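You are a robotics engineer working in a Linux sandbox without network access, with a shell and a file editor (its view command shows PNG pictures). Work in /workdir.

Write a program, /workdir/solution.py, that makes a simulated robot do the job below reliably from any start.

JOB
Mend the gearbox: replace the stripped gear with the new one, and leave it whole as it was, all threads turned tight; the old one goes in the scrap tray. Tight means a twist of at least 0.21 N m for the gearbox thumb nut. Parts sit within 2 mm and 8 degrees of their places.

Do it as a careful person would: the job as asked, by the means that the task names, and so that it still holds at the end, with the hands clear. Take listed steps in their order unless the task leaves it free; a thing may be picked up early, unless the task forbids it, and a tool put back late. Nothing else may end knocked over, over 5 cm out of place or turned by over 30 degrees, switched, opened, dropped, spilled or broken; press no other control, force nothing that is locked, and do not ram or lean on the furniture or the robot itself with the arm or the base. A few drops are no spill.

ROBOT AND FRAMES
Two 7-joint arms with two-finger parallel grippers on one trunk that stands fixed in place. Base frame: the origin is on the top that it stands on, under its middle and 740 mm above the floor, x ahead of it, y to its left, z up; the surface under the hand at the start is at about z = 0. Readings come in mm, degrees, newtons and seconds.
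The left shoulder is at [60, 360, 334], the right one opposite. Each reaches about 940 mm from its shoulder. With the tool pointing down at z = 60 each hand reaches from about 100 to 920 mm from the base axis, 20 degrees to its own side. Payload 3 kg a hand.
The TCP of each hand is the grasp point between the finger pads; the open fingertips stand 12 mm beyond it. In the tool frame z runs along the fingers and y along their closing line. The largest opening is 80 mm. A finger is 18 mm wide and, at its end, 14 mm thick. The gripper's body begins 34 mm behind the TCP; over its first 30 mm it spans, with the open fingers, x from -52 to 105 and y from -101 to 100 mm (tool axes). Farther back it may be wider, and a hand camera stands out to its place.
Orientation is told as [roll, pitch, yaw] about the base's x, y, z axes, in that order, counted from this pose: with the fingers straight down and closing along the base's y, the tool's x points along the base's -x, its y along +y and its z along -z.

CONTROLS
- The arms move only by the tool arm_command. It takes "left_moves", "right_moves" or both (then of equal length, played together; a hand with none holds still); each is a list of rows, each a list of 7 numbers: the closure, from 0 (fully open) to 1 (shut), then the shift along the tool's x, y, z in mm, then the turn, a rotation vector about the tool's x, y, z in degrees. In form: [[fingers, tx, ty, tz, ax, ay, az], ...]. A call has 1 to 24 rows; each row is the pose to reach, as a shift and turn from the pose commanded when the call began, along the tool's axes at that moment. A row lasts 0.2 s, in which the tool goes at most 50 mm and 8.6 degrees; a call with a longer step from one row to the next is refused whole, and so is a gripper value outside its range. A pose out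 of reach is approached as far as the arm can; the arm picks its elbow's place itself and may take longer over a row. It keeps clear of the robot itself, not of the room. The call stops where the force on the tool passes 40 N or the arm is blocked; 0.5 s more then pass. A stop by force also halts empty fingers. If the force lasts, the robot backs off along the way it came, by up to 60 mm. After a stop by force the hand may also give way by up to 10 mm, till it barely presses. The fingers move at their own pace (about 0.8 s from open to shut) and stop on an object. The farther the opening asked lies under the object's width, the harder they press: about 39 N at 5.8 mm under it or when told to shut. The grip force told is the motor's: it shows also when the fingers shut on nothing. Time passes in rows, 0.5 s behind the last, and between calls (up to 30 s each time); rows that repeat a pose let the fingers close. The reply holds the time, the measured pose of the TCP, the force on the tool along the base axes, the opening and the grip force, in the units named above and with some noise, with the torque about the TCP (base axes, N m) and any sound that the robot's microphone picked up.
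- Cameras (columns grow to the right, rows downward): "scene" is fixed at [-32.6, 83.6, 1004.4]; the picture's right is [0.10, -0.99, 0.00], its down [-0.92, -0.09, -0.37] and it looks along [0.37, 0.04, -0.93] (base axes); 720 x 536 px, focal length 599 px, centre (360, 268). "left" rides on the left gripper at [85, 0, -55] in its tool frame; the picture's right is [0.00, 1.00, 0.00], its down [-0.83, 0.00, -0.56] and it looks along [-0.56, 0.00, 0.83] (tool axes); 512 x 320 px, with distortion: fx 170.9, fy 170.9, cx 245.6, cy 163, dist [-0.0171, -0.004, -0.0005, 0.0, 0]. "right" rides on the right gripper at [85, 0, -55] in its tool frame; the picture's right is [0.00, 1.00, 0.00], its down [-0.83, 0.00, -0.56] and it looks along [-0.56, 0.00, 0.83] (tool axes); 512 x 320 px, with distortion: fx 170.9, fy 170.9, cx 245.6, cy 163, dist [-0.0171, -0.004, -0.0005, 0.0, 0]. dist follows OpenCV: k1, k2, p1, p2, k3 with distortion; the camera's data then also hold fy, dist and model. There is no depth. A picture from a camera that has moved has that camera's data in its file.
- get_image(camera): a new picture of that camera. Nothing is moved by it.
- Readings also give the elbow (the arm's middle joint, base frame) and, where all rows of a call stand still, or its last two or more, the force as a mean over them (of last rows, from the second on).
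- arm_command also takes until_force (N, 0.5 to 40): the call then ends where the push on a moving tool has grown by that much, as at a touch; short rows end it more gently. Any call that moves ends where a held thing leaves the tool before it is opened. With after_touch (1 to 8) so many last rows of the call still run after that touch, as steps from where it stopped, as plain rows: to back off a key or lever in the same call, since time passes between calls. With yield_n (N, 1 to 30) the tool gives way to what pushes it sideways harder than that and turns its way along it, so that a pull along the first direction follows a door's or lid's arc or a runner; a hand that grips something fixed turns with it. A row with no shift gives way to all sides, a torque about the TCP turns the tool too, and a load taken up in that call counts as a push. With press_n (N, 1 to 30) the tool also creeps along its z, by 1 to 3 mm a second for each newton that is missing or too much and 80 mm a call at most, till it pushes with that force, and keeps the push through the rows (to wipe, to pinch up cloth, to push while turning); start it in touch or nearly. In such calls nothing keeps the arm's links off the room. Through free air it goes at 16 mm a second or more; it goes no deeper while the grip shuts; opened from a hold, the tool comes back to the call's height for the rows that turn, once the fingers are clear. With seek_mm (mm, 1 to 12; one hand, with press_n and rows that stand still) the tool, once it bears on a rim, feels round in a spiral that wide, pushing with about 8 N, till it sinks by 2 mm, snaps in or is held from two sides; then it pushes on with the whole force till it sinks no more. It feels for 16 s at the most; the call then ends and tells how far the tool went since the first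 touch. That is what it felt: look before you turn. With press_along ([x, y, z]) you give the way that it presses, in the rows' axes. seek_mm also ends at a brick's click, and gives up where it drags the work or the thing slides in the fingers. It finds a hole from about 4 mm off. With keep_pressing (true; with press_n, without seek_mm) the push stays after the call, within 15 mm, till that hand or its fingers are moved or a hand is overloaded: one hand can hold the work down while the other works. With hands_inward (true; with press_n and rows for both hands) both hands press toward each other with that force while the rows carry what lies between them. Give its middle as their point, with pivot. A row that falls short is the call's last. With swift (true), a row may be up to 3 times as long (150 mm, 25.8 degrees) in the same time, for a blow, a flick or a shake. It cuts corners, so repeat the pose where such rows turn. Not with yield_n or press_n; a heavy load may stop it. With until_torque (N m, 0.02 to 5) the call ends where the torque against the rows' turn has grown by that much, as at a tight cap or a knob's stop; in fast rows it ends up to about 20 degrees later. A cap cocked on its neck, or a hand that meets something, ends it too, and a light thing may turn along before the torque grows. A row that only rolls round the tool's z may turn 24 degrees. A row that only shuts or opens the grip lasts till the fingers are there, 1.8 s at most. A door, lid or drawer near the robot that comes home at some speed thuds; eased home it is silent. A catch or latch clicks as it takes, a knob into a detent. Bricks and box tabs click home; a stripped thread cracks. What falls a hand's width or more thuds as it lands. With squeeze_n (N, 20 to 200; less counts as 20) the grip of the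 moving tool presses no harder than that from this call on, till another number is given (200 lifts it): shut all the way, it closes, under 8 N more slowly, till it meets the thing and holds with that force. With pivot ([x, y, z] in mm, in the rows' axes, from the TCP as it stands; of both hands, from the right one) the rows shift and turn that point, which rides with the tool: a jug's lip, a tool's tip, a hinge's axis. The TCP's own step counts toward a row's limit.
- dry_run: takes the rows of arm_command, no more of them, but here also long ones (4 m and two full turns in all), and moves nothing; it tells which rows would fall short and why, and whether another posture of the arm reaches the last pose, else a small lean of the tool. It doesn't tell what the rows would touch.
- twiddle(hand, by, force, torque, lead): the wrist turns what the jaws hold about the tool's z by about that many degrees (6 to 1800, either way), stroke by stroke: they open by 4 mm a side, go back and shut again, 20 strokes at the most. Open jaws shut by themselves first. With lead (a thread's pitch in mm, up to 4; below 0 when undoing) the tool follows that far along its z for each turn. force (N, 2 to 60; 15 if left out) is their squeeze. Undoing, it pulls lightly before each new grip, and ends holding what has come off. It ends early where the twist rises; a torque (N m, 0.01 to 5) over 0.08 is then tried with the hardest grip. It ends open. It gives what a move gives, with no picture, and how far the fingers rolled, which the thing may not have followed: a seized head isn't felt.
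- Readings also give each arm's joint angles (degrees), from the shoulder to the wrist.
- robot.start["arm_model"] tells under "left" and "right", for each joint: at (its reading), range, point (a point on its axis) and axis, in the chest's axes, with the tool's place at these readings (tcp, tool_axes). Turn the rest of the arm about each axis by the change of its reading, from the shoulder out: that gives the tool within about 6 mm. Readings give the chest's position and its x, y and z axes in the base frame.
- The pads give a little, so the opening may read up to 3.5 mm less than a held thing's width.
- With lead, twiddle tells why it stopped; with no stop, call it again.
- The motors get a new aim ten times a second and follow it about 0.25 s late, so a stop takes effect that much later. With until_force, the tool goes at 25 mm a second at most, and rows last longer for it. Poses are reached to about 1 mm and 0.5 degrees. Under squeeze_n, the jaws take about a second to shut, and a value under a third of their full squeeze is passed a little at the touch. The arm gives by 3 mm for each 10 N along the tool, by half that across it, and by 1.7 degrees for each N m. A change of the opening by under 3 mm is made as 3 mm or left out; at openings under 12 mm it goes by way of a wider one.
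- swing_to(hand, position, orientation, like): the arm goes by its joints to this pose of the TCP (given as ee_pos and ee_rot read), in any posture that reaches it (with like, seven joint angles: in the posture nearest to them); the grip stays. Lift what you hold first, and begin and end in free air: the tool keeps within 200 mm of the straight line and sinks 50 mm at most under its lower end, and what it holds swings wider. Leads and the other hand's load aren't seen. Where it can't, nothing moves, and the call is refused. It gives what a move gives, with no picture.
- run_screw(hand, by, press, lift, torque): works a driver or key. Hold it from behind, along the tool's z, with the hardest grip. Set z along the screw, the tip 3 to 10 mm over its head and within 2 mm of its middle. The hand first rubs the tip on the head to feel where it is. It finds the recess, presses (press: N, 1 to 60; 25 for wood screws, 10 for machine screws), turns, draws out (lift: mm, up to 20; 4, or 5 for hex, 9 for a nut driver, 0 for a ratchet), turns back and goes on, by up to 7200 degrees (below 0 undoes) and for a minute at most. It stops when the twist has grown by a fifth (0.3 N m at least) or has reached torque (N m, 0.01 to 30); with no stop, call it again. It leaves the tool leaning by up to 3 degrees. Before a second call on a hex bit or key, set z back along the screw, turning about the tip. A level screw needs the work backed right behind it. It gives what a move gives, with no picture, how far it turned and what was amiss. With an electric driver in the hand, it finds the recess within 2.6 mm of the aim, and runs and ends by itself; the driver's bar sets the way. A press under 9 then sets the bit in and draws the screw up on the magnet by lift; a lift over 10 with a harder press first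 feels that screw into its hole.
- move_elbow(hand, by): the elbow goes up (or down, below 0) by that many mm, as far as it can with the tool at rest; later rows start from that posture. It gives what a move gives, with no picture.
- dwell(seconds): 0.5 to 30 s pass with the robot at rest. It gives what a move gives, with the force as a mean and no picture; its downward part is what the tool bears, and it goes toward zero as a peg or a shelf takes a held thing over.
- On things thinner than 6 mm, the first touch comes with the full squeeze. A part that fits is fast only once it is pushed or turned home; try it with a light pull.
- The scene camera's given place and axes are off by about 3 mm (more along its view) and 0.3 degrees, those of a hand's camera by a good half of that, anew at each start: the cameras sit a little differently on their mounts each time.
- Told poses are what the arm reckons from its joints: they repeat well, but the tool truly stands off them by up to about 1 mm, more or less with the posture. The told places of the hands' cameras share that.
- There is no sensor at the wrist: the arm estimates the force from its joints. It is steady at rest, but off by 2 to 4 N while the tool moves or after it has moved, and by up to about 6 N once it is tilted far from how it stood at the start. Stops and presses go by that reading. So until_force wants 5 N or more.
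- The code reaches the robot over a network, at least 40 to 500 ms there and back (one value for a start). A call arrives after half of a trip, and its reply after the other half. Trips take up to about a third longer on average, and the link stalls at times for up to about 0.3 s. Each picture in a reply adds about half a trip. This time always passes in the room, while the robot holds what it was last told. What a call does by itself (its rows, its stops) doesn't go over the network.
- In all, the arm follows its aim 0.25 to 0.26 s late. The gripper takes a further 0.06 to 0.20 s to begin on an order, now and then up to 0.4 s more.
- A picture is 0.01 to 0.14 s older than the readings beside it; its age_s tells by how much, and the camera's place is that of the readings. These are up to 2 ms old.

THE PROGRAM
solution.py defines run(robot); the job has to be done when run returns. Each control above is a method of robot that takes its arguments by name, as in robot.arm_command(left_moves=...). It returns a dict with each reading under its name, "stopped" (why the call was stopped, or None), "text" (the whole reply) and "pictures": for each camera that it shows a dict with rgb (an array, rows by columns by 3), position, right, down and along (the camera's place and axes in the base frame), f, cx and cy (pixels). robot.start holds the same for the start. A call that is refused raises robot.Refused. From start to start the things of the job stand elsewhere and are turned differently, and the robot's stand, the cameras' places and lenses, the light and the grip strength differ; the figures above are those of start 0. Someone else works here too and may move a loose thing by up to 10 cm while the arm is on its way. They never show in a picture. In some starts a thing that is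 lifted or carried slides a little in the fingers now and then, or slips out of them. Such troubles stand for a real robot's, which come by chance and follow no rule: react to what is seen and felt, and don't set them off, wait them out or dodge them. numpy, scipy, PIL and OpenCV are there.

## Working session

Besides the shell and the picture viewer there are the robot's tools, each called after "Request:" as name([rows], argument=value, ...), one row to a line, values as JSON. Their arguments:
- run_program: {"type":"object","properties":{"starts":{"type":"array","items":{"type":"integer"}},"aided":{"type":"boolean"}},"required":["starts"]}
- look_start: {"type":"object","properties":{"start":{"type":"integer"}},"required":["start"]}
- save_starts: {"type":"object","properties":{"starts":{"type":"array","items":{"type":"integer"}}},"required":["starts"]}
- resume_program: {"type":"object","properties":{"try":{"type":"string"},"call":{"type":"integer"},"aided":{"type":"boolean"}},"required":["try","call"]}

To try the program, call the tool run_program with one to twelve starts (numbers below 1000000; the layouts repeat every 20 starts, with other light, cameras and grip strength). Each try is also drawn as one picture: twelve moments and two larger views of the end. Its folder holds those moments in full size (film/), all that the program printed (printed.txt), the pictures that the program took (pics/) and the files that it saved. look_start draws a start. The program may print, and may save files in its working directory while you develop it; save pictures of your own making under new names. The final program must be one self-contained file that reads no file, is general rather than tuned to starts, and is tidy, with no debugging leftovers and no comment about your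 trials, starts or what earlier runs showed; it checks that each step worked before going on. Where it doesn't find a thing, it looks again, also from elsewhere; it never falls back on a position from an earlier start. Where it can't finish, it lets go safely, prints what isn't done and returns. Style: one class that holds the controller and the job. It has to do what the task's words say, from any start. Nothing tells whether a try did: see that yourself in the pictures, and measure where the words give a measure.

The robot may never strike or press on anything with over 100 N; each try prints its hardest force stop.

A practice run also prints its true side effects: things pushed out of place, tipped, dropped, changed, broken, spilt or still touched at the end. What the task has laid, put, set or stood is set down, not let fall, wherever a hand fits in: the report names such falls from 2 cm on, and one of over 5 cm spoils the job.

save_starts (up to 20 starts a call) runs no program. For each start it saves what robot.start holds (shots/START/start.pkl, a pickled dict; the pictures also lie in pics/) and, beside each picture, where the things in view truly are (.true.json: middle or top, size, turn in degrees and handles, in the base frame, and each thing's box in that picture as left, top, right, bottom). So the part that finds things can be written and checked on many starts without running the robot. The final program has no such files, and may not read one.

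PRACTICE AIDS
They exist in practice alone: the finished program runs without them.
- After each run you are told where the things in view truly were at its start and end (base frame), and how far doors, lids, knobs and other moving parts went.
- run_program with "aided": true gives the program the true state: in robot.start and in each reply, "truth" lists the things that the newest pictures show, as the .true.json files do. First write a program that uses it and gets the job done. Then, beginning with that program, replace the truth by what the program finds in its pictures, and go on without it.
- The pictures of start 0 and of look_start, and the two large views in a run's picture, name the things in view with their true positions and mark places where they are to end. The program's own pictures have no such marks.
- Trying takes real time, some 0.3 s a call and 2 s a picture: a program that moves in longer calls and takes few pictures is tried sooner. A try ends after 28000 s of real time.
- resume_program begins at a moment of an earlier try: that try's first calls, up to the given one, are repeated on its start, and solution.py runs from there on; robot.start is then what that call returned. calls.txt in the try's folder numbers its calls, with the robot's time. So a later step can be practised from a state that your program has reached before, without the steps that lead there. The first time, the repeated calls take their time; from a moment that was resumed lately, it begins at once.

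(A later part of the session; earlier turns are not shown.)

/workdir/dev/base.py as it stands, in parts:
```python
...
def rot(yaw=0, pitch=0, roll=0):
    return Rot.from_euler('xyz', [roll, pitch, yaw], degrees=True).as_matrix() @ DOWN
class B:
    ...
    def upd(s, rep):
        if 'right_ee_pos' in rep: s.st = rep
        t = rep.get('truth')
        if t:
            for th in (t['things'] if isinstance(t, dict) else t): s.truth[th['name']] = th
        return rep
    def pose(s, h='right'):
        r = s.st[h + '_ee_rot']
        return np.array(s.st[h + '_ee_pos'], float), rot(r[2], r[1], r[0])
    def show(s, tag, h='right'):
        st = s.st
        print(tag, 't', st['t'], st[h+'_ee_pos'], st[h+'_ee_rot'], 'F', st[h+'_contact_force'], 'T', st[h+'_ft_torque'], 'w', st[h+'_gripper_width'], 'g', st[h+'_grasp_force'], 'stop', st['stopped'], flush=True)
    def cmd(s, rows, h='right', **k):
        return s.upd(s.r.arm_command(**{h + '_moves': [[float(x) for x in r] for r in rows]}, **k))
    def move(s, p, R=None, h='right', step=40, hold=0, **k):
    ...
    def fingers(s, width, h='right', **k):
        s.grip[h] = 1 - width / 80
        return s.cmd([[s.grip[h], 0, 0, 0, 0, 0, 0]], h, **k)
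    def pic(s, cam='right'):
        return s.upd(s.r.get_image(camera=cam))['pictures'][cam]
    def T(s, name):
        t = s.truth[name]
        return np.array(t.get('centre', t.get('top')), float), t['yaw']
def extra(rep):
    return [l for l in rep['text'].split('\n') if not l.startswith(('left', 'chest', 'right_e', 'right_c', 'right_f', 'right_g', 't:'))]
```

```bash
cd /workdir; cut -c1-420 runs/006_start0/printed.txt | head -12
```

```text
seek t 176.8 [255.2, 62.9, 65.4] [-0.2, -0.2, -45.0] F [-2.8, 1.2, 2.9] T [-0.01, -0.06, -0.05] w 22.5 g 39.4 stop stopped in row 2 (left hand): it sank and bears again, or is held from two sides; the commanded pose is now the measured one
   J [26.0, 8.4, 25.5, 162.6, -19.9, 10.2, 25.8] ['right_mean force: [-0.91, -0.19, 2.21]', 'the left tool went since the first touch: [0.3, 0.5, 0.0]', 'stops so far: 1, the hardest at 40 N', 'stopped in row 2 (left hand): it sank and bears again, or is held from two sides; the commanded pose is now the measured one']
   truth [('new gear', [255.0, 62.0, 51.0], -90.0, 0), ('gearbox body', [255.0, 50.0, 42.0], -90.0, 0), ('camera platform', [255.0, 10.0, 57.0], -90.0, 0)]
in t 177.9 [255.2, 62.9, 65.4] [-0.2, -0.2, -44.9] F [-2.7, 1.1, 3.1] T [-0.03, -0.04, 0.02] w 22.5 g 38.8 stop stopped in row 2 (left hand): the force on the tool changed by as much as was asked; the commanded pose now lies on the row's line, as far along as the tool got
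   truth [('new gear', [255.0, 62.0, 51.0], -90.0, 0), ('gearbox body', [255.0, 50.0, 42.0], -90.0, 0), ('camera platform', [255.0, 10.0, 57.0], -90.0, 0)]
   truth [('new gear', [255.0, 62.0, 51.0], -90.0, 0), ('gearbox body', [255.0, 50.0, 42.0], -90.0, 0), ('camera platform', [255.0, 10.0, 57.0], -90.0, 0)]
at bar t 196.7 [400.9, 179.0, 13.2] [-0.1, -0.1, 1.0] F [-0.3, -1.7, 0.2] T [0.08, 0.06, 0.17] w 39.6 g 0.1 stop None
grip t 197.7 [400.9, 179.0, 13.2] [-0.1, -0.1, 1.0] F [-0.2, -1.5, 0.2] T [0.06, 0.09, 0.16] w 25.3 g 39.1 stop None
over t 201.7 [254.6, 62.6, 101.1] [0.0, -0.3, 0.0] F [0.7, -2.2, 0.0] T [0.22, 0.13, -0.01] w 24.8 g 39.2 stop None
   truth [('bridge bar', [254.0, 62.0, 89.0], -90.0, 1), ('gearbox body', [255.0, 50.0, 42.0], -90.0, 0)]
in t 205.3 [255.7, 62.1, 78.4] [0.0, -0.3, 0.1] F [0.8, -2.7, 0.9] T [0.16, -0.1, 0.18] w 24.8 g 38.6 stop stopped in row 14 (right hand): the force on the tool changed by as much as was asked; the commanded pose now lies on the row's line, as far along as the tool got
   truth [('bridge bar', [255.0, 62.0, 66.0], -90.0, 0), ('gearbox body', [255.0, 50.0, 42.0], -90.0, 0)]
```

```bash
cd /workdir; tail -2 runs/006_start0/calls.txt; cat > dev/e6.py <<'EOF'
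def run(robot):
    b = B(robot); h = 'right'; b.grip[h] = 1
    def J(h='right'): print('   J', b.st[h+'_joint angles'], [l for l in extra(b.st) if 'joint' not in l and 'stops so' not in l])
    def tr(*names): print('   truth', [(n, b.truth[n].get('centre'), b.truth[n]['yaw'], b.truth[n].get('tilt')) for n in names])
    N, G = 'gearbox thumb nut', 'gearbox body'
    b.fingers(32); p, R = b.pose(); b.move(p + [0,0,45], rot(0))
    b.move([440, -80, 120], rot(20)); b.move([440, -80, 60], rot(20)); b.pic()
    q, yaw = b.T(N)
    b.move([q[0], q[1], 50], rot(20)); b.fingers(42); b.move([q[0], q[1], 25], rot(20)); b.move([q[0], q[1], 14.5], rot(20), step=2, until_force=8); b.show('at nut')
    b.fingers(0, squeeze_n=40); b.show('grip'); b.pic()
    b.move([q[0], q[1], 115], rot(20)); b.move([255, 62, 110], rot(100)); b.move([255, 62, 102], rot(170)); b.move([255, 62, 102], rot(170)); b.pic(); b.show('over'); J(); tr(N, G)
    b.move([255, 62, 85], None, step=1.5, until_force=6); b.show('in'); b.pic(); tr(N, G)
    b.cmd([[1,0,0,0,0,0,0]]*2, h, press_n=6, seek_mm=3); b.show('seek', h); J(h); b.pic(h); tr(N, G)
    o = 1 - 37/80
    for i in range(11):
        rows = [[1,0,0,0,0,0,0]] + [[1,0,0,0,0,0,170*(k+1)/9] for k in range(9)] + [[1,0,0,0,0,0,170]]
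        b.cmd(rows, squeeze_n=20, press_n=4); b.show('turn'); J()
        if i in (0, 1, 2, 5, 8, 10): b.pic(); tr(N, G)
        rows = [[o,0,0,0,0,0,0]] + [[o,0,0,0,0,0,-170*(k+1)/9] for k in range(9)] + [[o,0,0,0,0,0,-170]]
        b.cmd(rows)
        if b.st['right_ee_pos'][2] < 85.5: break
EOF
cat dev/base.py dev/e6.py > solution.py
```

```text
138 211.6 s arm_command
139 211.7 s get_image
```

Request:
resume_program(try="006_start0", call=139, aided=true)

```text
start 0: the program ran to its end; ended at 268 s after 33 calls; force stops 2, the hardest at 40 N; side effects: none; picture: runs/007_start0/film.png
truly, at the start (base frame, mm): gearbox body middle [255.0, 50.0, 42.0], turned -90.0 degrees; camera platform middle [255.0, 10.0, 57.0], turned -90.0 degrees; new gear middle [250.0, -165.0, 15.0], turned -90.0 degrees; bridge bar middle [255.0, 62.0, 66.0], turned -90.0 degrees; gearbox thumb nut middle [255.0, 62.0, 77.0], turned -90.0 degrees; stripped gear middle [257.0, 62.0, 51.0], turned -90.0 degrees; pan scrap top [299.0, 325.0, 4.0], turned -88.0 degrees; gearbox leaflet middle [566.0, 43.0, 133.0], turned -90.0 degrees; spares tray middle [285.0, -190.0, 6.0], turned -90.0 degrees; scrap tray middle [299.0, 325.0, 15.0], turned -88.0 degrees
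truly, at the end (base frame, mm): gearbox body middle [255.0, 50.0, 42.0], turned -90.0 degrees; camera platform middle [255.0, 10.0, 57.0], turned -90.0 degrees; new gear middle [255.0, 62.0, 51.0], turned -90.0 degrees; bridge bar middle [396.0, 186.0, 4.0], turned -91.0 degrees; gearbox thumb nut middle [255.0, 62.0, 82.0], turned -17.0 degrees; stripped gear middle [301.0, 325.0, 15.0], turned -90.0 degrees; pan scrap top [299.0, 325.0, 4.0], turned -88.0 degrees; spares tray middle [285.0, -190.0, 6.0], turned -90.0 degrees; scrap tray middle [299.0, 325.0, 15.0], turned -88.0 degrees; gearbox leaflet middle [566.0, 43.0, 133.0], turned -90.0 degrees
.2 stop None
over t 225.4 [255.1, 61.9, 101.9] [-0.1, 0.0, 170.3] F [-0.5, -0.8, 0.2] T [0.13, -0.02, 0.01] w 27.1 g 39.1 stop None
   J [1.2, 25.2, 58.6, 141.5, -43.1, 32.1, -74.8] []
   truth [('gearbox thumb nut', [255.0, 62.0, 94.0], 109.0, 0), ('gearbox body', [255.0, 50.0, 42.0], -90.0, 0)]
in t 227.7 [255.2, 61.8, 92.9] [-0.1, 0.0, 170.3] F [-1.5, -1.0, 0.2] T [0.06, -0.17, 0.1] w 27.1 g 38.8 stop stopped in row 8 (right hand): the force on the tool changed by as much as was asked; the commanded pose now lies on the row's line, as far along as the tool got
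   truth [('gearbox thumb nut', [255.0, 62.0, 85.0], 109.0, 0), ('gearbox body', [255.0, 50.0, 42.0], -90.0, 0)]
seek t 232.6 [255.2, 61.8, 92.9] [-0.1, 0.0, 170.3] F [-1.3, -0.9, 0.3] T [0.11, -0.24, 0.11] w 27.1 g 38.8 stop stopped in row 2 (right hand): it sank and bears again, or is held from two sides; the commanded pose is now the measured one
   J [3.3, 26.3, 56.1, 141.2, -45.0, 31.3, -73.4] ['right_mean force: [-0.85, -1.29, 5.38]', 'the right tool went since the first touch: [0.0, 0.0, 0.0]', 'stopped in row 2 (right hand): it sank and bears again, or is held from two sides; the commanded pose is now the measured one']
   truth [('gearbox thumb nut', [255.0, 62.0, 85.0], 109.0, 0), ('gearbox body', [255.0, 50.0, 42.0], -90.0, 0)]
turn t 235.8 [254.9, 61.9, 92.3] [0.0, 0.1, 0.0] F [-1.9, -1.4, 3.8] T [0.09, -0.15, -0.04] w 27.4 g 20.7 stop None
   J [37.3, 15.1, 25.4, 143.7, -16.1, 23.5, 76.7] []
   truth [('gearbox thumb nut', [255.0, 62.0, 84.0], -61.0, 0), ('gearbox body', [255.0, 50.0, 42.0], -90.0, 0)]
turn t 243.2 [255.6, 61.8, 91.0] [0.0, -0.3, 0.1] F [-1.1, -0.5, 3.3] T [-0.14, 0.19, -0.08] w 26.9 g 18.6 stop None
   J [39.1, 15.1, 23.6, 143.7, -16.1, 23.2, 76.8] []
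   truth [('gearbox thumb nut', [255.0, 62.0, 84.0], 134.0, 0), ('gearbox body', [255.0, 50.0, 42.0], -90.0, 0)]
turn t 250.1 [255.2, 61.8, 88.5] [0.1, -0.1, 0.1] F [-2.1, -1.7, 4.0] T [0.16, -0.04, 0.15] w 27.4 g 18.3 stop None
   J [40.5, 15.3, 22.3, 143.7, -15.1, 22.7, 76.0] []
   truth [('gearbox thumb nut', [255.0, 62.0, 83.0], -37.0, 0), ('gearbox body', [255.0, 50.0, 42.0], -90.0, 0)]
turn t 257.1 [254.6, 61.9, 86.9] [0.0, 0.0, 0.0] F [-3.6, -2.6, 4.0] T [0.1, 0.0, 0.1] w 27.6 g 18.2 stop None
   J [41.8, 15.4, 21.1, 143.7, -14.5, 22.6, 75.6] []
turn t 265.0 [254.5, 61.9, 85.5] [-0.2, -0.1, 0.1] F [-4.4, -1.2, 3.5] T [0.0, -0.05, -0.09] w 26.7 g 18.6 stop None
   J [44.3, 15.5, 18.9, 143.6, -13.6, 22.4, 75.0] []
```

```bash
cd /workdir; cut -c1-300 runs/007_start0/printed.txt | head -32
```

```text
at nut t 217.4 [408.6, -90.7, 14.9] [0.2, -0.1, 20.1] F [0.5, -2.1, 0.3] T [0.31, 0.08, 0.16] w 42.1 g 0.2 stop None
grip t 218.4 [408.7, -90.8, 14.9] [0.1, -0.1, 20.1] F [0.6, -2.1, 0.4] T [0.32, 0.08, 0.14] w 27.1 g 39.2 stop None
over t 225.4 [255.1, 61.9, 101.9] [-0.1, 0.0, 170.3] F [-0.5, -0.8, 0.2] T [0.13, -0.02, 0.01] w 27.1 g 39.1 stop None
   J [1.2, 25.2, 58.6, 141.5, -43.1, 32.1, -74.8] []
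   truth [('gearbox thumb nut', [255.0, 62.0, 94.0], 109.0, 0), ('gearbox body', [255.0, 50.0, 42.0], -90.0, 0)]
in t 227.7 [255.2, 61.8, 92.9] [-0.1, 0.0, 170.3] F [-1.5, -1.0, 0.2] T [0.06, -0.17, 0.1] w 27.1 g 38.8 stop stopped in row 8 (right hand): the force on the tool changed by as much as was asked; the commanded pose now lies on the row's line, as far along as the tool got
   truth [('gearbox thumb nut', [255.0, 62.0, 85.0], 109.0, 0), ('gearbox body', [255.0, 50.0, 42.0], -90.0, 0)]
seek t 232.6 [255.2, 61.8, 92.9] [-0.1, 0.0, 170.3] F [-1.3, -0.9, 0.3] T [0.11, -0.24, 0.11] w 27.1 g 38.8 stop stopped in row 2 (right hand): it sank and bears again, or is held from two sides; the commanded pose is now the measured one
   J [3.3, 26.3, 56.1, 141.2, -45.0, 31.3, -73.4] ['right_mean force: [-0.85, -1.29, 5.38]', 'the right tool went since the first touch: [0.0, 0.0, 0.0]', 'stopped in row 2 (right hand): it sank and bears again, or is held from two sides; the commanded pose is now the measured one']
   truth [('gearbox thumb nut', [255.0, 62.0, 85.0], 109.0, 0), ('gearbox body', [255.0, 50.0, 42.0], -90.0, 0)]
turn t 235.8 [254.9, 61.9, 92.3] [0.0, 0.1, 0.0] F [-1.9, -1.4, 3.8] T [0.09, -0.15, -0.04] w 27.4 g 20.7 stop None
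   J [37.3, 15.1, 25.4, 143.7, -16.1, 23.5, 76.7] []
   truth [('gearbox thumb nut', [255.0, 62.0, 84.0], -61.0, 0), ('gearbox body', [255.0, 50.0, 42.0], -90.0, 0)]
turn t 243.2 [255.6, 61.8, 91.0] [0.0, -0.3, 0.1] F [-1.1, -0.5, 3.3] T [-0.14, 0.19, -0.08] w 26.9 g 18.6 stop None
   J [39.1, 15.1, 23.6, 143.7, -16.1, 23.2, 76.8] []
   truth [('gearbox thumb nut', [255.0, 62.0, 84.0], 134.0, 0), ('gearbox body', [255.0, 50.0, 42.0], -90.0, 0)]
turn t 250.1 [255.2, 61.8, 88.5] [0.1, -0.1, 0.1] F [-2.1, -1.7, 4.0] T [0.16, -0.04, 0.15] w 27.4 g 18.3 stop None
   J [40.5, 15.3, 22.3, 143.7, -15.1, 22.7, 76.0] []
   truth [('gearbox thumb nut', [255.0, 62.0, 83.0], -37.0, 0), ('gearbox body', [255.0, 50.0, 42.0], -90.0, 0)]
turn t 257.1 [254.6, 61.9, 86.9] [0.0, 0.0, 0.0] F [-3.6, -2.6, 4.0] T [0.1, 0.0, 0.1] w 27.6 g 18.2 stop None
   J [41.8, 15.4, 21.1, 143.7, -14.5, 22.6, 75.6] []
turn t 265.0 [254.5, 61.9, 85.5] [-0.2, -0.1, 0.1] F [-4.4, -1.2, 3.5] T [0.0, -0.05, -0.09] w 26.7 g 18.6 stop None
   J [44.3, 15.5, 18.9, 143.6, -13.6, 22.4, 75.0] []
```

View /workdir/runs/007_start0/film.png

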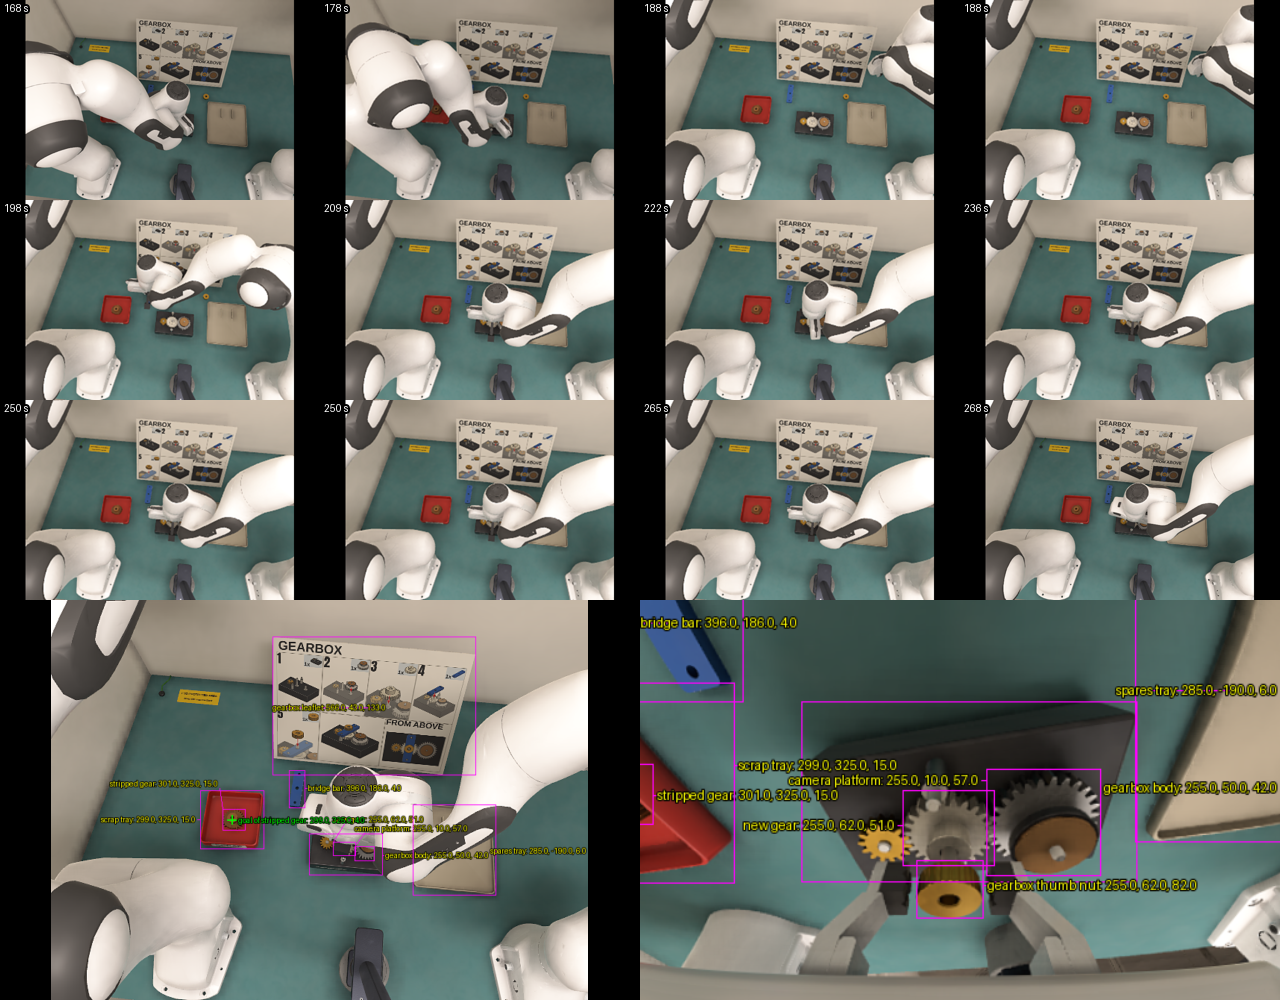

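```bash
cd /workdir; diff <(head -139 runs/006_start0/calls.txt) <(head -139 runs/007_start0/calls.txt) | head -30; ls runs/007_start0/pics/*.png runs/006_start0/pics/*.png | tr '\n' ' '
```

```text
130,139c130,139
< 130 199.2 s arm_command
< 131 200.9 s arm_command
< 132 201.7 s arm_command
< 133 201.8 s get_image
< 134 205.3 s arm_command
< 135 205.3 s get_image
< 136 210.3 s arm_command
< 137 210.4 s get_image
< 138 211.6 s arm_command
< 139 211.7 s get_image
---
> 130 199.1 s arm_command
> 131 200.7 s arm_command
> 132 201.4 s arm_command
> 133 201.5 s get_image
> 134 202.9 s arm_command
> 135 202.9 s get_image
> 136 206.5 s arm_command
> 137 206.6 s get_image
> 138 207.8 s arm_command
> 139 207.9 s get_image
runs/006_start0/pics/134_left.png runs/006_start0/pics/136_left.png runs/006_start0/pics/139_left.png runs/006_start0/pics/142_left.png runs/006_start0/pics/144_left.png runs/006_start0/pics/151_right.png runs/006_start0/pics/158_right.png runs/006_start0/pics/162_right.png runs/006_start0/pics/164_right.png runs/006_start0/pics/167_right.png runs/006_start0/pics/169_right.png runs/007_start0/pics/170_right.png runs/007_start0/pics/176_right.png runs/007_start0/pics/182_right.png runs/007_start0/pics/188_right.png runs/007_start0/pics/190_right.png runs/007_start0/pics/192_right.png runs/007_start0/pics/195_right.png runs/007_start0/pics/198_right.png runs/007_start0/pics/202_right.png 
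```

```bash
cd /workdir; cat > dev/e7.py <<'EOF'
def run(robot):
    b = B(robot); h = 'right'; b.grip[h] = 1
    def J(h='right'): print('   J', b.st[h+'_joint angles'], [l for l in extra(b.st) if 'joint' not in l and 'stops so' not in l])
    def tr(*names): print('   truth', [(n, b.truth[n].get('centre'), b.truth[n]['yaw'], b.truth[n].get('tilt')) for n in names])
    N, G = 'gearbox thumb nut', 'gearbox body'
    b.fingers(40); p, R = b.pose(); b.move(p + [0,0,45], rot(0)); b.move([440, 180, 120], rot(0)); b.move([440, 180, 70], rot(0)); b.pic()
    for k in range(3):
        q, yaw = b.T('bridge bar'); yaw += 90
        if q[2] > 50: break
        b.move([q[0], q[1], 60], rot(yaw)); b.fingers(40); b.move([q[0], q[1], 22], rot(yaw)); b.move([q[0], q[1], 10], rot(yaw), step=1, until_force=5); b.show('at bar')
        b.fingers(0, squeeze_n=40); b.show('grip'); b.pic()
        b.move([q[0], q[1], 115], rot(yaw)); b.show('lift'); b.pic(); tr('bridge bar')
        if b.st['right_gripper_width'] > 10: break
    b.move([255, 62, 110], rot(0)); b.move([255, 62, 101], rot(0)); b.pic(); b.show('over'); tr('bridge bar', G)
    b.cmd([[1,0,0,0,0,0,0]]*2, h, press_n=8, seek_mm=3); b.show('seek', h); J(h); b.pic(h); tr('bridge bar', G)
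    b.fingers(31); p, R = b.pose(); b.move(p + [0,0,45], rot(0))
    b.move([440, -80, 120], rot(20)); b.move([440, -80, 60], rot(20)); b.pic()
    q, yaw = b.T(N)
    b.move([q[0], q[1], 50], rot(20)); b.fingers(42); b.move([q[0], q[1], 25], rot(20)); b.move([q[0], q[1], 14.5], rot(20), step=2, until_force=8); b.show('at nut')
    b.fingers(0, squeeze_n=40); b.show('grip'); b.pic()
    b.move([q[0], q[1], 115], rot(20)); b.move([255, 62, 110], rot(100)); b.move([255, 62, 102], rot(190)); b.move([256.5, 62, 102], rot(190)); b.pic(); b.show('over'); J(); tr(N, G)
    b.cmd([[1,0,0,0,0,0,0]]*2, h, press_n=6, seek_mm=3); b.show('seek', h); J(h); b.pic(h); tr(N, G)
    o = 1 - 37/80
    for i in range(14):
        rows = [[1,0,0,0,0,0,0]] + [[1,0,0,0,0,0,180*(k+1)/9] for k in range(9)] + [[1,0,0,0,0,0,180]]
        if i == 0: b.cmd(rows[1:], squeeze_n=30, press_n=4)
        else: b.cmd(rows, until_torque=0.15)
        b.show('turn'); J()
        if i in (0, 1, 10) or b.st['stopped']: b.pic(); tr(N, G)
        if b.st['stopped'] or i == 10: break
        rows = [[o,0,0,0,0,0,0]] + [[o,0,0,0,0,0,-180*(k+1)/9] for k in range(9)] + [[o,0,0,0.6,0,0,-180]]
        b.cmd(rows)
    b.fingers(37)
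EOF
cat dev/base.py dev/e7.py > solution.py; sed -n '120,128p' runs/006_start0/calls.txt
```

```text
120 187.6 s arm_command
121 190.6 s arm_command
122 191.7 s arm_command
123 191.8 s get_image
124 192.8 s arm_command
125 194.0 s arm_command
126 194.8 s arm_command
127 196.7 s arm_command
128 197.7 s arm_command
```

Request:
resume_program(try="006_start0", call=123, aided=true)

```text
start 0: the program ran to its end; ended at 266 s after 49 calls; force stops 0; side effects: none; picture: runs/008_start0/film.png
truly, at the start (base frame, mm): gearbox body middle [255.0, 50.0, 42.0], turned -90.0 degrees; camera platform middle [255.0, 10.0, 57.0], turned -90.0 degrees; new gear middle [250.0, -165.0, 15.0], turned -90.0 degrees; bridge bar middle [255.0, 62.0, 66.0], turned -90.0 degrees; gearbox thumb nut middle [255.0, 62.0, 77.0], turned -90.0 degrees; stripped gear middle [257.0, 62.0, 51.0], turned -90.0 degrees; pan scrap top [299.0, 325.0, 4.0], turned -88.0 degrees; gearbox leaflet middle [566.0, 43.0, 133.0], turned -90.0 degrees; spares tray middle [285.0, -190.0, 6.0], turned -90.0 degrees; scrap tray middle [299.0, 325.0, 15.0], turned -88.0 degrees
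truly, at the end (base frame, mm): gearbox body middle [255.0, 50.0, 42.0], turned -90.0 degrees; camera platform middle [255.0, 10.0, 57.0], turned -90.0 degrees; new gear middle [255.0, 62.0, 51.0], turned -90.0 degrees; bridge bar middle [255.0, 62.0, 66.0], turned -90.0 degrees; gearbox thumb nut middle [255.0, 62.0, 82.0], turned 97.0 degrees; stripped gear middle [301.0, 325.0, 15.0], turned -90.0 degrees; pan scrap top [299.0, 325.0, 4.0], turned -88.0 degrees; spares tray middle [285.0, -190.0, 6.0], turned -90.0 degrees; scrap tray middle [299.0, 325.0, 15.0], turned -88.0 degrees; gearbox leaflet middle [566.0, 43.0, 133.0], turned -90.0 degrees
F [-0.2, -0.4, 1.3] T [0.04, -0.02, 0.09] w 42.1 g 0.1 stop None
grip t 221.2 [409.1, -90.5, 14.6] [-0.1, 0.0, 19.8] F [-0.3, -0.3, 1.2] T [0.03, -0.02, 0.12] w 27.1 g 39.1 stop None
over t 228.8 [256.1, 61.4, 101.6] [0.2, 0.0, -169.5] F [-0.6, -2.6, -0.5] T [0.21, -0.12, 0.05] w 27.1 g 39.1 stop None
   J [-2.0, 28.1, 61.6, 140.8, -47.2, 34.6, -92.4] []
   truth [('gearbox thumb nut', [256.0, 62.0, 94.0], 129.0, 0), ('gearbox body', [255.0, 50.0, 42.0], -90.0, 0)]
seek t 234.5 [254.7, 61.9, 92.5] [0.1, 0.0, -169.5] F [-0.1, -2.6, 0.5] T [0.38, 0.09, 0.17] w 26.9 g 39.6 stop stopped in row 2 (right hand): it sank and bears again, or is held from two sides; the commanded pose is now the measured one
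   J [0.1, 29.1, 59.1, 140.5, -49.1, 33.7, -90.9] ['right_mean force: [-1.17, -2.51, 4.97]', 'the right tool went since the first touch: [-0.6, -0.2, -4.0]', 'stopped in row 2 (right hand): it sank and bears again, or is held from two sides; the commanded pose is now the measured one']
   truth [('gearbox thumb nut', [255.0, 62.0, 85.0], 129.0, 0), ('gearbox body', [255.0, 50.0, 42.0], -90.0, 0)]
turn t 237.6 [255.6, 62.0, 91.8] [0.1, -0.2, 10.3] F [0.8, -0.4, 3.1] T [0.02, -0.11, 0.08] w 26.9 g 39.0 stop None
   J [35.5, 15.4, 26.9, 143.6, -17.9, 23.5, 67.8] []
   truth [('gearbox thumb nut', [255.0, 62.0, 84.0], -51.0, 0), ('gearbox body', [255.0, 50.0, 42.0], -90.0, 0)]
turn t 244.7 [255.8, 62.1, 89.0] [0.0, -0.1, 9.9] F [3.2, 0.1, 0.6] T [0.18, -0.01, 0.08] w 27.4 g 26.9 stop None
   J [37.5, 15.7, 25.0, 143.5, -17.1, 23.1, 67.5] []
   truth [('gearbox thumb nut', [255.0, 62.0, 84.0], 128.0, 0), ('gearbox body', [255.0, 50.0, 42.0], -90.0, 0)]
turn t 251.2 [255.8, 61.9, 88.3] [0.0, -0.2, 9.9] F [4.0, 1.0, 1.0] T [0.2, 0.01, 0.05] w 27.4 g 26.8 stop None
   J [38.4, 15.6, 24.2, 143.6, -17.0, 22.8, 67.6] []
turn t 258.7 [255.3, 61.8, 87.8] [-0.1, 0.0, 10.5] F [1.2, -1.7, 0.2] T [0.22, 0.13, 0.0] w 27.4 g 27.2 stop None
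   J [38.3, 15.8, 24.3, 143.5, -16.7, 23.0, 66.7] []
turn t 264.4 [255.0, 62.0, 87.7] [0.1, 0.1, 160.1] F [0.2, -1.5, 2.9] T [0.0, -0.06, 0.12] w 27.4 g 26.9 stop stopped in row 4 (right hand): the torque grew by the amount asked; the commanded pose is now the measured one
   J [7.9, 24.9, 51.7, 141.2, -42.2, 29.5, -65.0] ['stopped in row 4 (right hand): the torque grew by the amount asked; the commanded pose is now the measured one']
   truth [('gearbox thumb nut', [255.0, 62.0, 82.0], 97.0, 0), ('gearbox body', [255.0, 50.0, 42.0], -90.0, 0)]
```

```bash
cd /workdir; cut -c1-300 runs/008_start0/printed.txt | head -22; tail -1 runs/008_start0/calls.txt
```

```text
at bar t 201.8 [400.3, 179.4, 12.3] [0.1, -0.2, 0.9] F [0.9, -1.5, 0.2] T [0.14, 0.12, 0.2] w 39.6 g 0.5 stop stopped in row 13 (right hand): the force on the tool changed by as much as was asked; the commanded pose now lies on the row's line, as far along as the tool got
grip t 202.8 [400.3, 179.4, 12.3] [0.0, -0.2, 0.9] F [0.6, -1.8, -0.1] T [0.11, 0.08, 0.21] w 25.1 g 38.6 stop None
lift t 204.1 [400.3, 177.7, 114.3] [-0.1, 0.4, 1.4] F [-0.3, -2.1, -0.4] T [0.29, -0.02, -0.04] w 25.1 g 39.4 stop None
   truth [('bridge bar', [400.0, 178.0, 106.0], -89.0, 1)]
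over t 206.6 [254.6, 62.4, 101.0] [0.2, 0.0, -0.2] F [0.6, -0.8, -1.0] T [0.15, 0.12, 0.1] w 25.1 g 38.6 stop None
   truth [('bridge bar', [254.0, 63.0, 93.0], -90.0, 0), ('gearbox body', [255.0, 50.0, 42.0], -90.0, 0)]
seek t 210.5 [255.2, 62.0, 74.9] [-0.3, -0.5, 0.0] F [0.2, -1.7, 1.2] T [0.25, -0.03, 0.13] w 25.1 g 39.1 stop stopped in row 2 (right hand): it sank and bears again, or is held from two sides; the commanded pose is now the measured one
   J [31.6, 19.4, 29.7, 142.4, -26.7, 22.8, 84.7] ['right_mean force: [0.79, -1.72, 2.66]', 'the right tool went since the first touch: [0.0, -0.1, -9.1]', 'stopped in row 2 (right hand): it sank and bears again, or is held from two sides; the commanded pose is now the measured one']
   truth [('bridge bar', [255.0, 62.0, 66.0], -90.0, 0), ('gearbox body', [255.0, 50.0, 42.0], -90.0, 0)]
at nut t 220.2 [409.0, -90.4, 14.7] [-0.1, 0.0, 19.8] F [-0.2, -0.4, 1.3] T [0.04, -0.02, 0.09] w 42.1 g 0.1 stop None
grip t 221.2 [409.1, -90.5, 14.6] [-0.1, 0.0, 19.8] F [-0.3, -0.3, 1.2] T [0.03, -0.02, 0.12] w 27.1 g 39.1 stop None
over t 228.8 [256.1, 61.4, 101.6] [0.2, 0.0, -169.5] F [-0.6, -2.6, -0.5] T [0.21, -0.12, 0.05] w 27.1 g 39.1 stop None
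   J [-2.0, 28.1, 61.6, 140.8, -47.2, 34.6, -92.4] []
   truth [('gearbox thumb nut', [256.0, 62.0, 94.0], 129.0, 0), ('gearbox body', [255.0, 50.0, 42.0], -90.0, 0)]
seek t 234.5 [254.7, 61.9, 92.5] [0.1, 0.0, -169.5] F [-0.1, -2.6, 0.5] T [0.38, 0.09, 0.17] w 26.9 g 39.6 stop stopped in row 2 (right hand): it sank and bears again, or is held from two sides; the commanded pose is now the measured one
   J [0.1, 29.1, 59.1, 140.5, -49.1, 33.7, -90.9] ['right_mean force: [-1.17, -2.51, 4.97]', 'the right tool went since the first touch: [-0.6, -0.2, -4.0]', 'stopped in row 2 (right hand): it sank and bears again, or is held from two sides; the commanded pose is now the measured one']
   truth [('gearbox thumb nut', [255.0, 62.0, 85.0], 129.0, 0), ('gearbox body', [255.0, 50.0, 42.0], -90.0, 0)]
turn t 237.6 [255.6, 62.0, 91.8] [0.1, -0.2, 10.3] F [0.8, -0.4, 3.1] T [0.02, -0.11, 0.08] w 26.9 g 39.0 stop None
   J [35.5, 15.4, 26.9, 143.6, -17.9, 23.5, 67.8] []
   truth [('gearbox thumb nut', [255.0, 62.0, 84.0], -51.0, 0), ('gearbox body', [255.0, 50.0, 42.0], -90.0, 0)]
turn t 244.7 [255.8, 62.1, 89.0] [0.0, -0.1, 9.9] F [3.2, 0.1, 0.6] T [0.18, -0.01, 0.08] w 27.4 g 26.9 stop None
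   J [37.5, 15.7, 25.0, 143.5, -17.1, 23.1, 67.5] []
172 265.5 s arm_command
```

```bash
cd /workdir; cat > dev/e8.py <<'EOF'
def run(robot):
    b = B(robot); h = 'right'; b.grip[h] = 1 - 37/80
    def J(h='right'): print('   J', b.st[h+'_joint angles'], [l for l in extra(b.st) if 'joint' not in l and 'stops so' not in l])
    def tr(*names): print('   truth', [(n, b.truth[n].get('centre'), b.truth[n]['yaw'], b.truth[n].get('tilt')) for n in names])
    N, G = 'gearbox thumb nut', 'gearbox body'
    b.move([255.2, 62, 90], rot(190))
    o = 1 - 37/80
    for i in range(6):
        rows = [[1,0,0,0,0,0,0]] + [[1,0,0,0,0,0,180*(k+1)/8] for k in range(8)]
        b.cmd(rows)
        b.show('turn')
        rows = [[o,0,0,0,0,0,0]] + [[o,0,0,0,0,0,-180*(k+1)/8] for k in range(8)] + [[o,0,0,0.6,0,0,-180]]
        if i < 5: b.cmd(rows)
    b.fingers(37); b.pic(); tr(N, G)
    b.move(b.pose()[0], rot(100))
    for i in range(8):
        rep = b.upd(robot.twiddle(hand='right', by=120, lead=1.25, force=20, torque=0.3)); b.show('tw'); J(); b.pic(); tr(N, G)
        if rep['stopped']: break
EOF
cat dev/base.py dev/e8.py > solution.py
```

```text
(no output)
```

Request:
resume_program(try="008_start0", call=172, aided=true)

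```text
start 0: the program ran to its end; ended at 394 s after 23 calls; force stops 0; side effects: none; picture: runs/009_start0/film.png
truly, at the start (base frame, mm): gearbox body middle [255.0, 50.0, 42.0], turned -90.0 degrees; camera platform middle [255.0, 10.0, 57.0], turned -90.0 degrees; new gear middle [250.0, -165.0, 15.0], turned -90.0 degrees; bridge bar middle [255.0, 62.0, 66.0], turned -90.0 degrees; gearbox thumb nut middle [255.0, 62.0, 77.0], turned -90.0 degrees; stripped gear middle [257.0, 62.0, 51.0], turned -90.0 degrees; pan scrap top [299.0, 325.0, 4.0], turned -88.0 degrees; gearbox leaflet middle [566.0, 43.0, 133.0], turned -90.0 degrees; spares tray middle [285.0, -190.0, 6.0], turned -90.0 degrees; scrap tray middle [299.0, 325.0, 15.0], turned -88.0 degrees
truly, at the end (base frame, mm): gearbox body middle [255.0, 50.0, 42.0], turned -90.0 degrees; camera platform middle [255.0, 10.0, 57.0], turned -90.0 degrees; new gear middle [255.0, 62.0, 51.0], turned -90.0 degrees; bridge bar middle [255.0, 62.0, 66.0], turned -90.0 degrees; gearbox thumb nut middle [255.0, 62.0, 77.0], turned 108.0 degrees; stripped gear middle [301.0, 325.0, 15.0], turned -90.0 degrees; pan scrap top [299.0, 325.0, 4.0], turned -88.0 degrees; spares tray middle [285.0, -190.0, 6.0], turned -90.0 degrees; scrap tray middle [299.0, 325.0, 15.0], turned -88.0 degrees; gearbox leaflet middle [566.0, 43.0, 133.0], turned -90.0 degrees
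turn t 269.8 [255.4, 62.2, 89.8] [-0.1, -0.1, 9.7] F [0.3, -1.3, -0.1] T [0.12, -0.04, -0.02] w 27.4 g 26.5 stop None
turn t 275.6 [254.9, 61.9, 88.9] [0.1, -0.1, 9.7] F [-2.0, 0.2, 0.1] T [0.11, 0.01, -0.05] w 27.4 g 27.2 stop None
turn t 281.4 [254.7, 62.0, 88.1] [0.1, 0.1, 9.8] F [-4.3, -0.2, 0.0] T [0.13, 0.09, 0.03] w 27.1 g 26.3 stop None
turn t 288.1 [255.1, 62.1, 87.8] [0.1, -0.2, 10.2] F [-0.2, -1.0, -0.3] T [0.36, -0.07, 0.0] w 27.4 g 26.5 stop None
turn t 294.4 [255.3, 62.1, 87.2] [0.1, 0.1, 9.9] F [0.5, -0.1, 0.6] T [0.09, 0.15, 0.02] w 27.4 g 27.2 stop None
turn t 300.0 [254.7, 62.2, 86.1] [0.0, -0.2, 10.0] F [-0.3, -0.5, -0.6] T [0.24, 0.12, -0.02] w 27.1 g 25.7 stop None
   truth [('gearbox thumb nut', [255.0, 62.0, 79.0], 96.0, 0), ('gearbox body', [255.0, 50.0, 42.0], -90.0, 0)]
tw t 312.1 [255.3, 62.1, 87.4] [-0.1, 0.1, -20.1] F [-0.5, -3.0, 0.5] T [0.37, -0.04, 0.04] w 42.3 g 0.0 stop None
   J [47.5, 14.9, 15.9, 143.7, -10.5, 22.4, 92.8] ['right_mean force: [-0.55, -3.06, 0.44]', 'fingers rolled: 120.0', 'strokes: 2']
   truth [('gearbox thumb nut', [255.0, 62.0, 78.0], -24.0, 0), ('gearbox body', [255.0, 50.0, 42.0], -90.0, 0)]
tw t 333.8 [255.4, 61.8, 86.6] [-0.2, -0.2, -19.9] F [-0.6, -0.3, 0.5] T [-0.02, -0.09, 0.13] w 42.3 g 0.0 stop None
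   J [48.9, 14.9, 14.7, 143.7, -10.5, 22.4, 92.7] ['right_mean force: [-0.71, -0.25, 0.45]', 'fingers rolled: 120.0', 'strokes: 2']
   truth [('gearbox thumb nut', [255.0, 62.0, 78.0], -144.0, 0), ('gearbox body', [255.0, 50.0, 42.0], -90.0, 0)]
tw t 355.7 [255.1, 62.0, 85.9] [-0.1, -0.3, -19.9] F [-0.8, 0.4, 0.5] T [0.05, -0.09, -0.04] w 42.8 g 0.1 stop None
   J [50.0, 14.9, 13.7, 143.7, -10.2, 22.1, 92.6] ['right_mean force: [-0.75, 0.44, 0.57]', 'fingers rolled: 120.0', 'strokes: 2']
   truth [('gearbox thumb nut', [255.0, 62.0, 77.0], 115.0, 0), ('gearbox body', [255.0, 50.0, 42.0], -90.0, 0)]
tw t 394.3 [254.7, 61.5, 85.3] [0.0, 0.3, 59.5] F [-1.2, -0.3, -0.3] T [0.02, -0.07, 0.08] w 41.9 g 0.1 stop the twist at the wrist rose to the torque asked for
   J [35.3, 16.6, 26.9, 143.2, -19.1, 23.3, 19.4] ['right_mean force: [-1.21, -0.25, -0.26]', 'fingers rolled: 94.0', 'strokes: 4', 'stopped: the twist at the wrist rose to the torque asked for']
   truth [('gearbox thumb nut', [255.0, 62.0, 77.0], 108.0, 0), ('gearbox body', [255.0, 50.0, 42.0], -90.0, 0)]
```

```bash
cd /workdir; cut -c1-300 runs/009_start0/printed.txt | head -7; tail -12 runs/009_start0/calls.txt
```

```text
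turn t 269.8 [255.4, 62.2, 89.8] [-0.1, -0.1, 9.7] F [0.3, -1.3, -0.1] T [0.12, -0.04, -0.02] w 27.4 g 26.5 stop None
turn t 275.6 [254.9, 61.9, 88.9] [0.1, -0.1, 9.7] F [-2.0, 0.2, 0.1] T [0.11, 0.01, -0.05] w 27.4 g 27.2 stop None
turn t 281.4 [254.7, 62.0, 88.1] [0.1, 0.1, 9.8] F [-4.3, -0.2, 0.0] T [0.13, 0.09, 0.03] w 27.1 g 26.3 stop None
turn t 288.1 [255.1, 62.1, 87.8] [0.1, -0.2, 10.2] F [-0.2, -1.0, -0.3] T [0.36, -0.07, 0.0] w 27.4 g 26.5 stop None
turn t 294.4 [255.3, 62.1, 87.2] [0.1, 0.1, 9.9] F [0.5, -0.1, 0.6] T [0.09, 0.15, 0.02] w 27.4 g 27.2 stop None
turn t 300.0 [254.7, 62.2, 86.1] [0.0, -0.2, 10.0] F [-0.3, -0.5, -0.6] T [0.24, 0.12, -0.02] w 27.1 g 25.7 stop None
   truth [('gearbox thumb nut', [255.0, 62.0, 79.0], 96.0, 0), ('gearbox body', [255.0, 50.0, 42.0], -90.0, 0)]
184 300.0 s arm_command
185 300.9 s arm_command
186 301.0 s get_image
187 304.1 s arm_command
188 312.1 s twiddle
189 312.2 s get_image
190 333.8 s twiddle
191 333.9 s get_image
192 355.7 s twiddle
193 355.8 s get_image
194 394.3 s twiddle
195 394.4 s get_image
```

```bash
cd /workdir; cat > dev/e9.py <<'EOF'
def run(robot):
    b = B(robot); h = 'right'; b.grip[h] = 1 - 42/80
    def tr(): b.pic(); print('   truth', [(b.truth[n].get('centre'), b.truth[n]['yaw']) for n in ('gearbox thumb nut', 'gearbox body')])
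    def sh(tag): print(tag, b.st['right_ee_rot'][2], 'Tz', b.st['right_ft_torque'][2], 'g', b.st['right_grasp_force'], b.st['stopped'], [l for l in extra(b.st) if 'joint' not in l and 'mean' not in l])
    b.move([255, 62, 85], rot(110))
    for i in range(3): b.cmd([[b.grip[h],0,0,0,0,0,2]]); sh('free')
    b.fingers(0, squeeze_n=200); sh('shut'); tr()
    for i in range(16):
        b.cmd([[1,0,0,0,0,0,2]]*2); sh('step')
        if i % 3 == 2: tr()
    tr()
EOF
cat dev/base.py dev/e9.py > solution.py
```

```text
(no output)
```

Request:
resume_program(try="009_start0", call=195, aided=true)

```text
start 0: the program ran to its end; ended at 416 s after 28 calls; force stops 0; side effects: pan nut is still touched; picture: runs/010_start0/film.png
truly, at the start (base frame, mm): gearbox body middle [255.0, 50.0, 42.0], turned -90.0 degrees; camera platform middle [255.0, 10.0, 57.0], turned -90.0 degrees; new gear middle [250.0, -165.0, 15.0], turned -90.0 degrees; bridge bar middle [255.0, 62.0, 66.0], turned -90.0 degrees; gearbox thumb nut middle [255.0, 62.0, 77.0], turned -90.0 degrees; stripped gear middle [257.0, 62.0, 51.0], turned -90.0 degrees; pan scrap top [299.0, 325.0, 4.0], turned -88.0 degrees; gearbox leaflet middle [566.0, 43.0, 133.0], turned -90.0 degrees; spares tray middle [285.0, -190.0, 6.0], turned -90.0 degrees; scrap tray middle [299.0, 325.0, 15.0], turned -88.0 degrees
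truly, at the end (base frame, mm): gearbox body middle [255.0, 50.0, 42.0], turned -90.0 degrees; camera platform middle [255.0, 10.0, 57.0], turned -90.0 degrees; new gear middle [255.0, 62.0, 51.0], turned -90.0 degrees; bridge bar middle [255.0, 62.0, 66.0], turned -90.0 degrees; gearbox thumb nut middle [255.0, 62.0, 77.0], turned 100.0 degrees; stripped gear middle [301.0, 325.0, 15.0], turned -90.0 degrees; pan scrap top [299.0, 325.0, 4.0], turned -88.0 degrees; spares tray middle [285.0, -190.0, 6.0], turned -90.0 degrees; scrap tray middle [299.0, 325.0, 15.0], turned -88.0 degrees; gearbox leaflet middle [566.0, 43.0, 133.0], turned -90.0 degrees
free 108.1 Tz 0.04 g 0.1 None ['stops so far: 1, the hardest at 40 N']
free 106.3 Tz 0.06 g 0.1 None ['stops so far: 1, the hardest at 40 N']
free 104.1 Tz -0.07 g 0.0 None ['stops so far: 1, the hardest at 40 N']
shut 104.1 Tz -0.08 g 38.5 None ['stops so far: 1, the hardest at 40 N']
   truth [([255.0, 62.0, 77.0], 108.0), ([255.0, 50.0, 42.0], -90.0)]
step 102.4 Tz 0.12 g 39.2 None ['stops so far: 1, the hardest at 40 N']
step 100.3 Tz 0.16 g 38.8 None ['stops so far: 1, the hardest at 40 N']
step 98.3 Tz 0.07 g 39.3 None ['stops so far: 1, the hardest at 40 N']
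   truth [([255.0, 62.0, 77.0], 108.0), ([255.0, 50.0, 42.0], -90.0)]
step 96.1 Tz 0.14 g 39.2 None ['stops so far: 1, the hardest at 40 N']
step 94.4 Tz -0.01 g 39.2 None ['stops so far: 1, the hardest at 40 N']
step 92.6 Tz 0.31 g 38.7 None ['stops so far: 1, the hardest at 40 N']
   truth [([255.0, 62.0, 77.0], 108.0), ([255.0, 50.0, 42.0], -90.0)]
step 90.8 Tz 0.2 g 38.8 None ['stops so far: 1, the hardest at 40 N']
step 88.7 Tz 0.39 g 38.9 None ['stops so far: 1, the hardest at 40 N']
step 86.7 Tz 0.24 g 39.2 None ['stops so far: 1, the hardest at 40 N']
   truth [([255.0, 62.0, 77.0], 104.0), ([255.0, 50.0, 42.0], -90.0)]
step 84.9 Tz 0.39 g 38.9 None ['stops so far: 1, the hardest at 40 N']
step 83.0 Tz 0.31 g 38.6 None ['stops so far: 1, the hardest at 40 N']
step 81.0 Tz 0.41 g 39.4 None ['stops so far: 1, the hardest at 40 N']
   truth [([255.0, 62.0, 77.0], 101.0), ([255.0, 50.0, 42.0], -90.0)]
step 78.9 Tz 0.3 g 38.6 None ['stops so far: 1, the hardest at 40 N']
step 76.7 Tz 0.28 g 38.9 None ['stops so far: 1, the hardest at 40 N']
step 74.5 Tz 0.33 g 39.0 None ['stops so far: 1, the hardest at 40 N']
   truth [([255.0, 62.0, 77.0], 100.0), ([255.0, 50.0, 42.0], -90.0)]
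step 72.6 Tz 0.18 g 38.3 None ['stops so far: 1, the hardest at 40 N']
   truth [([255.0, 62.0, 77.0], 100.0), ([255.0, 50.0, 42.0], -90.0)]
```

```bash
cd /workdir; cat > dev/e10.py <<'EOF'
def run(robot):
    b = B(robot)
    N, G = 'gearbox thumb nut', 'gearbox body'
    for h in ('left', 'right'):
        p, R = b.pose(h); b.move([p[0], p[1], 400], None, h)
    b.move([430, 340, 620], rot(0), 'left')
    b.fingers(0); print('grip', b.st['right_grasp_force']); b.fingers(80)
    b.move([350, -50, 330], rot(0, 20)); b.pic()
    c, yaw = b.T(N)
    def view(h, p, z, y, ahead=35):
        b.move([p[0] + ahead*np.cos(np.radians(y)), p[1] + ahead*np.sin(np.radians(y)), z], rot(y), h); b.pic(h); b.show('v', h); print('  J', b.st[h+'_joint angles'])
    if c[1] > 20 or c[0] < 220:
        az = np.degrees(np.arctan2(c[1] + 360, c[0] - 60))
        for y in (az - 60, az + 10, az + 90): view('right', c, 120, y)
        s, _ = b.T('pan scrap'); view('right', s, 130, 20)
        b.move([400, -200, 300], rot(20))
    b.move([430, -340, 620], rot(0))
    b.move([350, 50, 330], rot(0, 20), 'left'); b.pic('left')
    if not (c[1] > 20 or c[0] < 220):
        az = np.degrees(np.arctan2(c[1] - 360, c[0] - 60))
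        for y in (az + 60, az - 10, az - 90): view('left', c, 120, y)
    g, _ = b.T('new gear')
    view('left', g, 130, -45); view('left', g, 60, -45)
    s, y = b.T('spares tray'); y = np.radians(y + 90)
    view('left', s + 45*np.array([np.cos(y), np.sin(y), 0]), 70, -60)
EOF
cat dev/base.py dev/e10.py > solution.py
```

```text
(no output)
```

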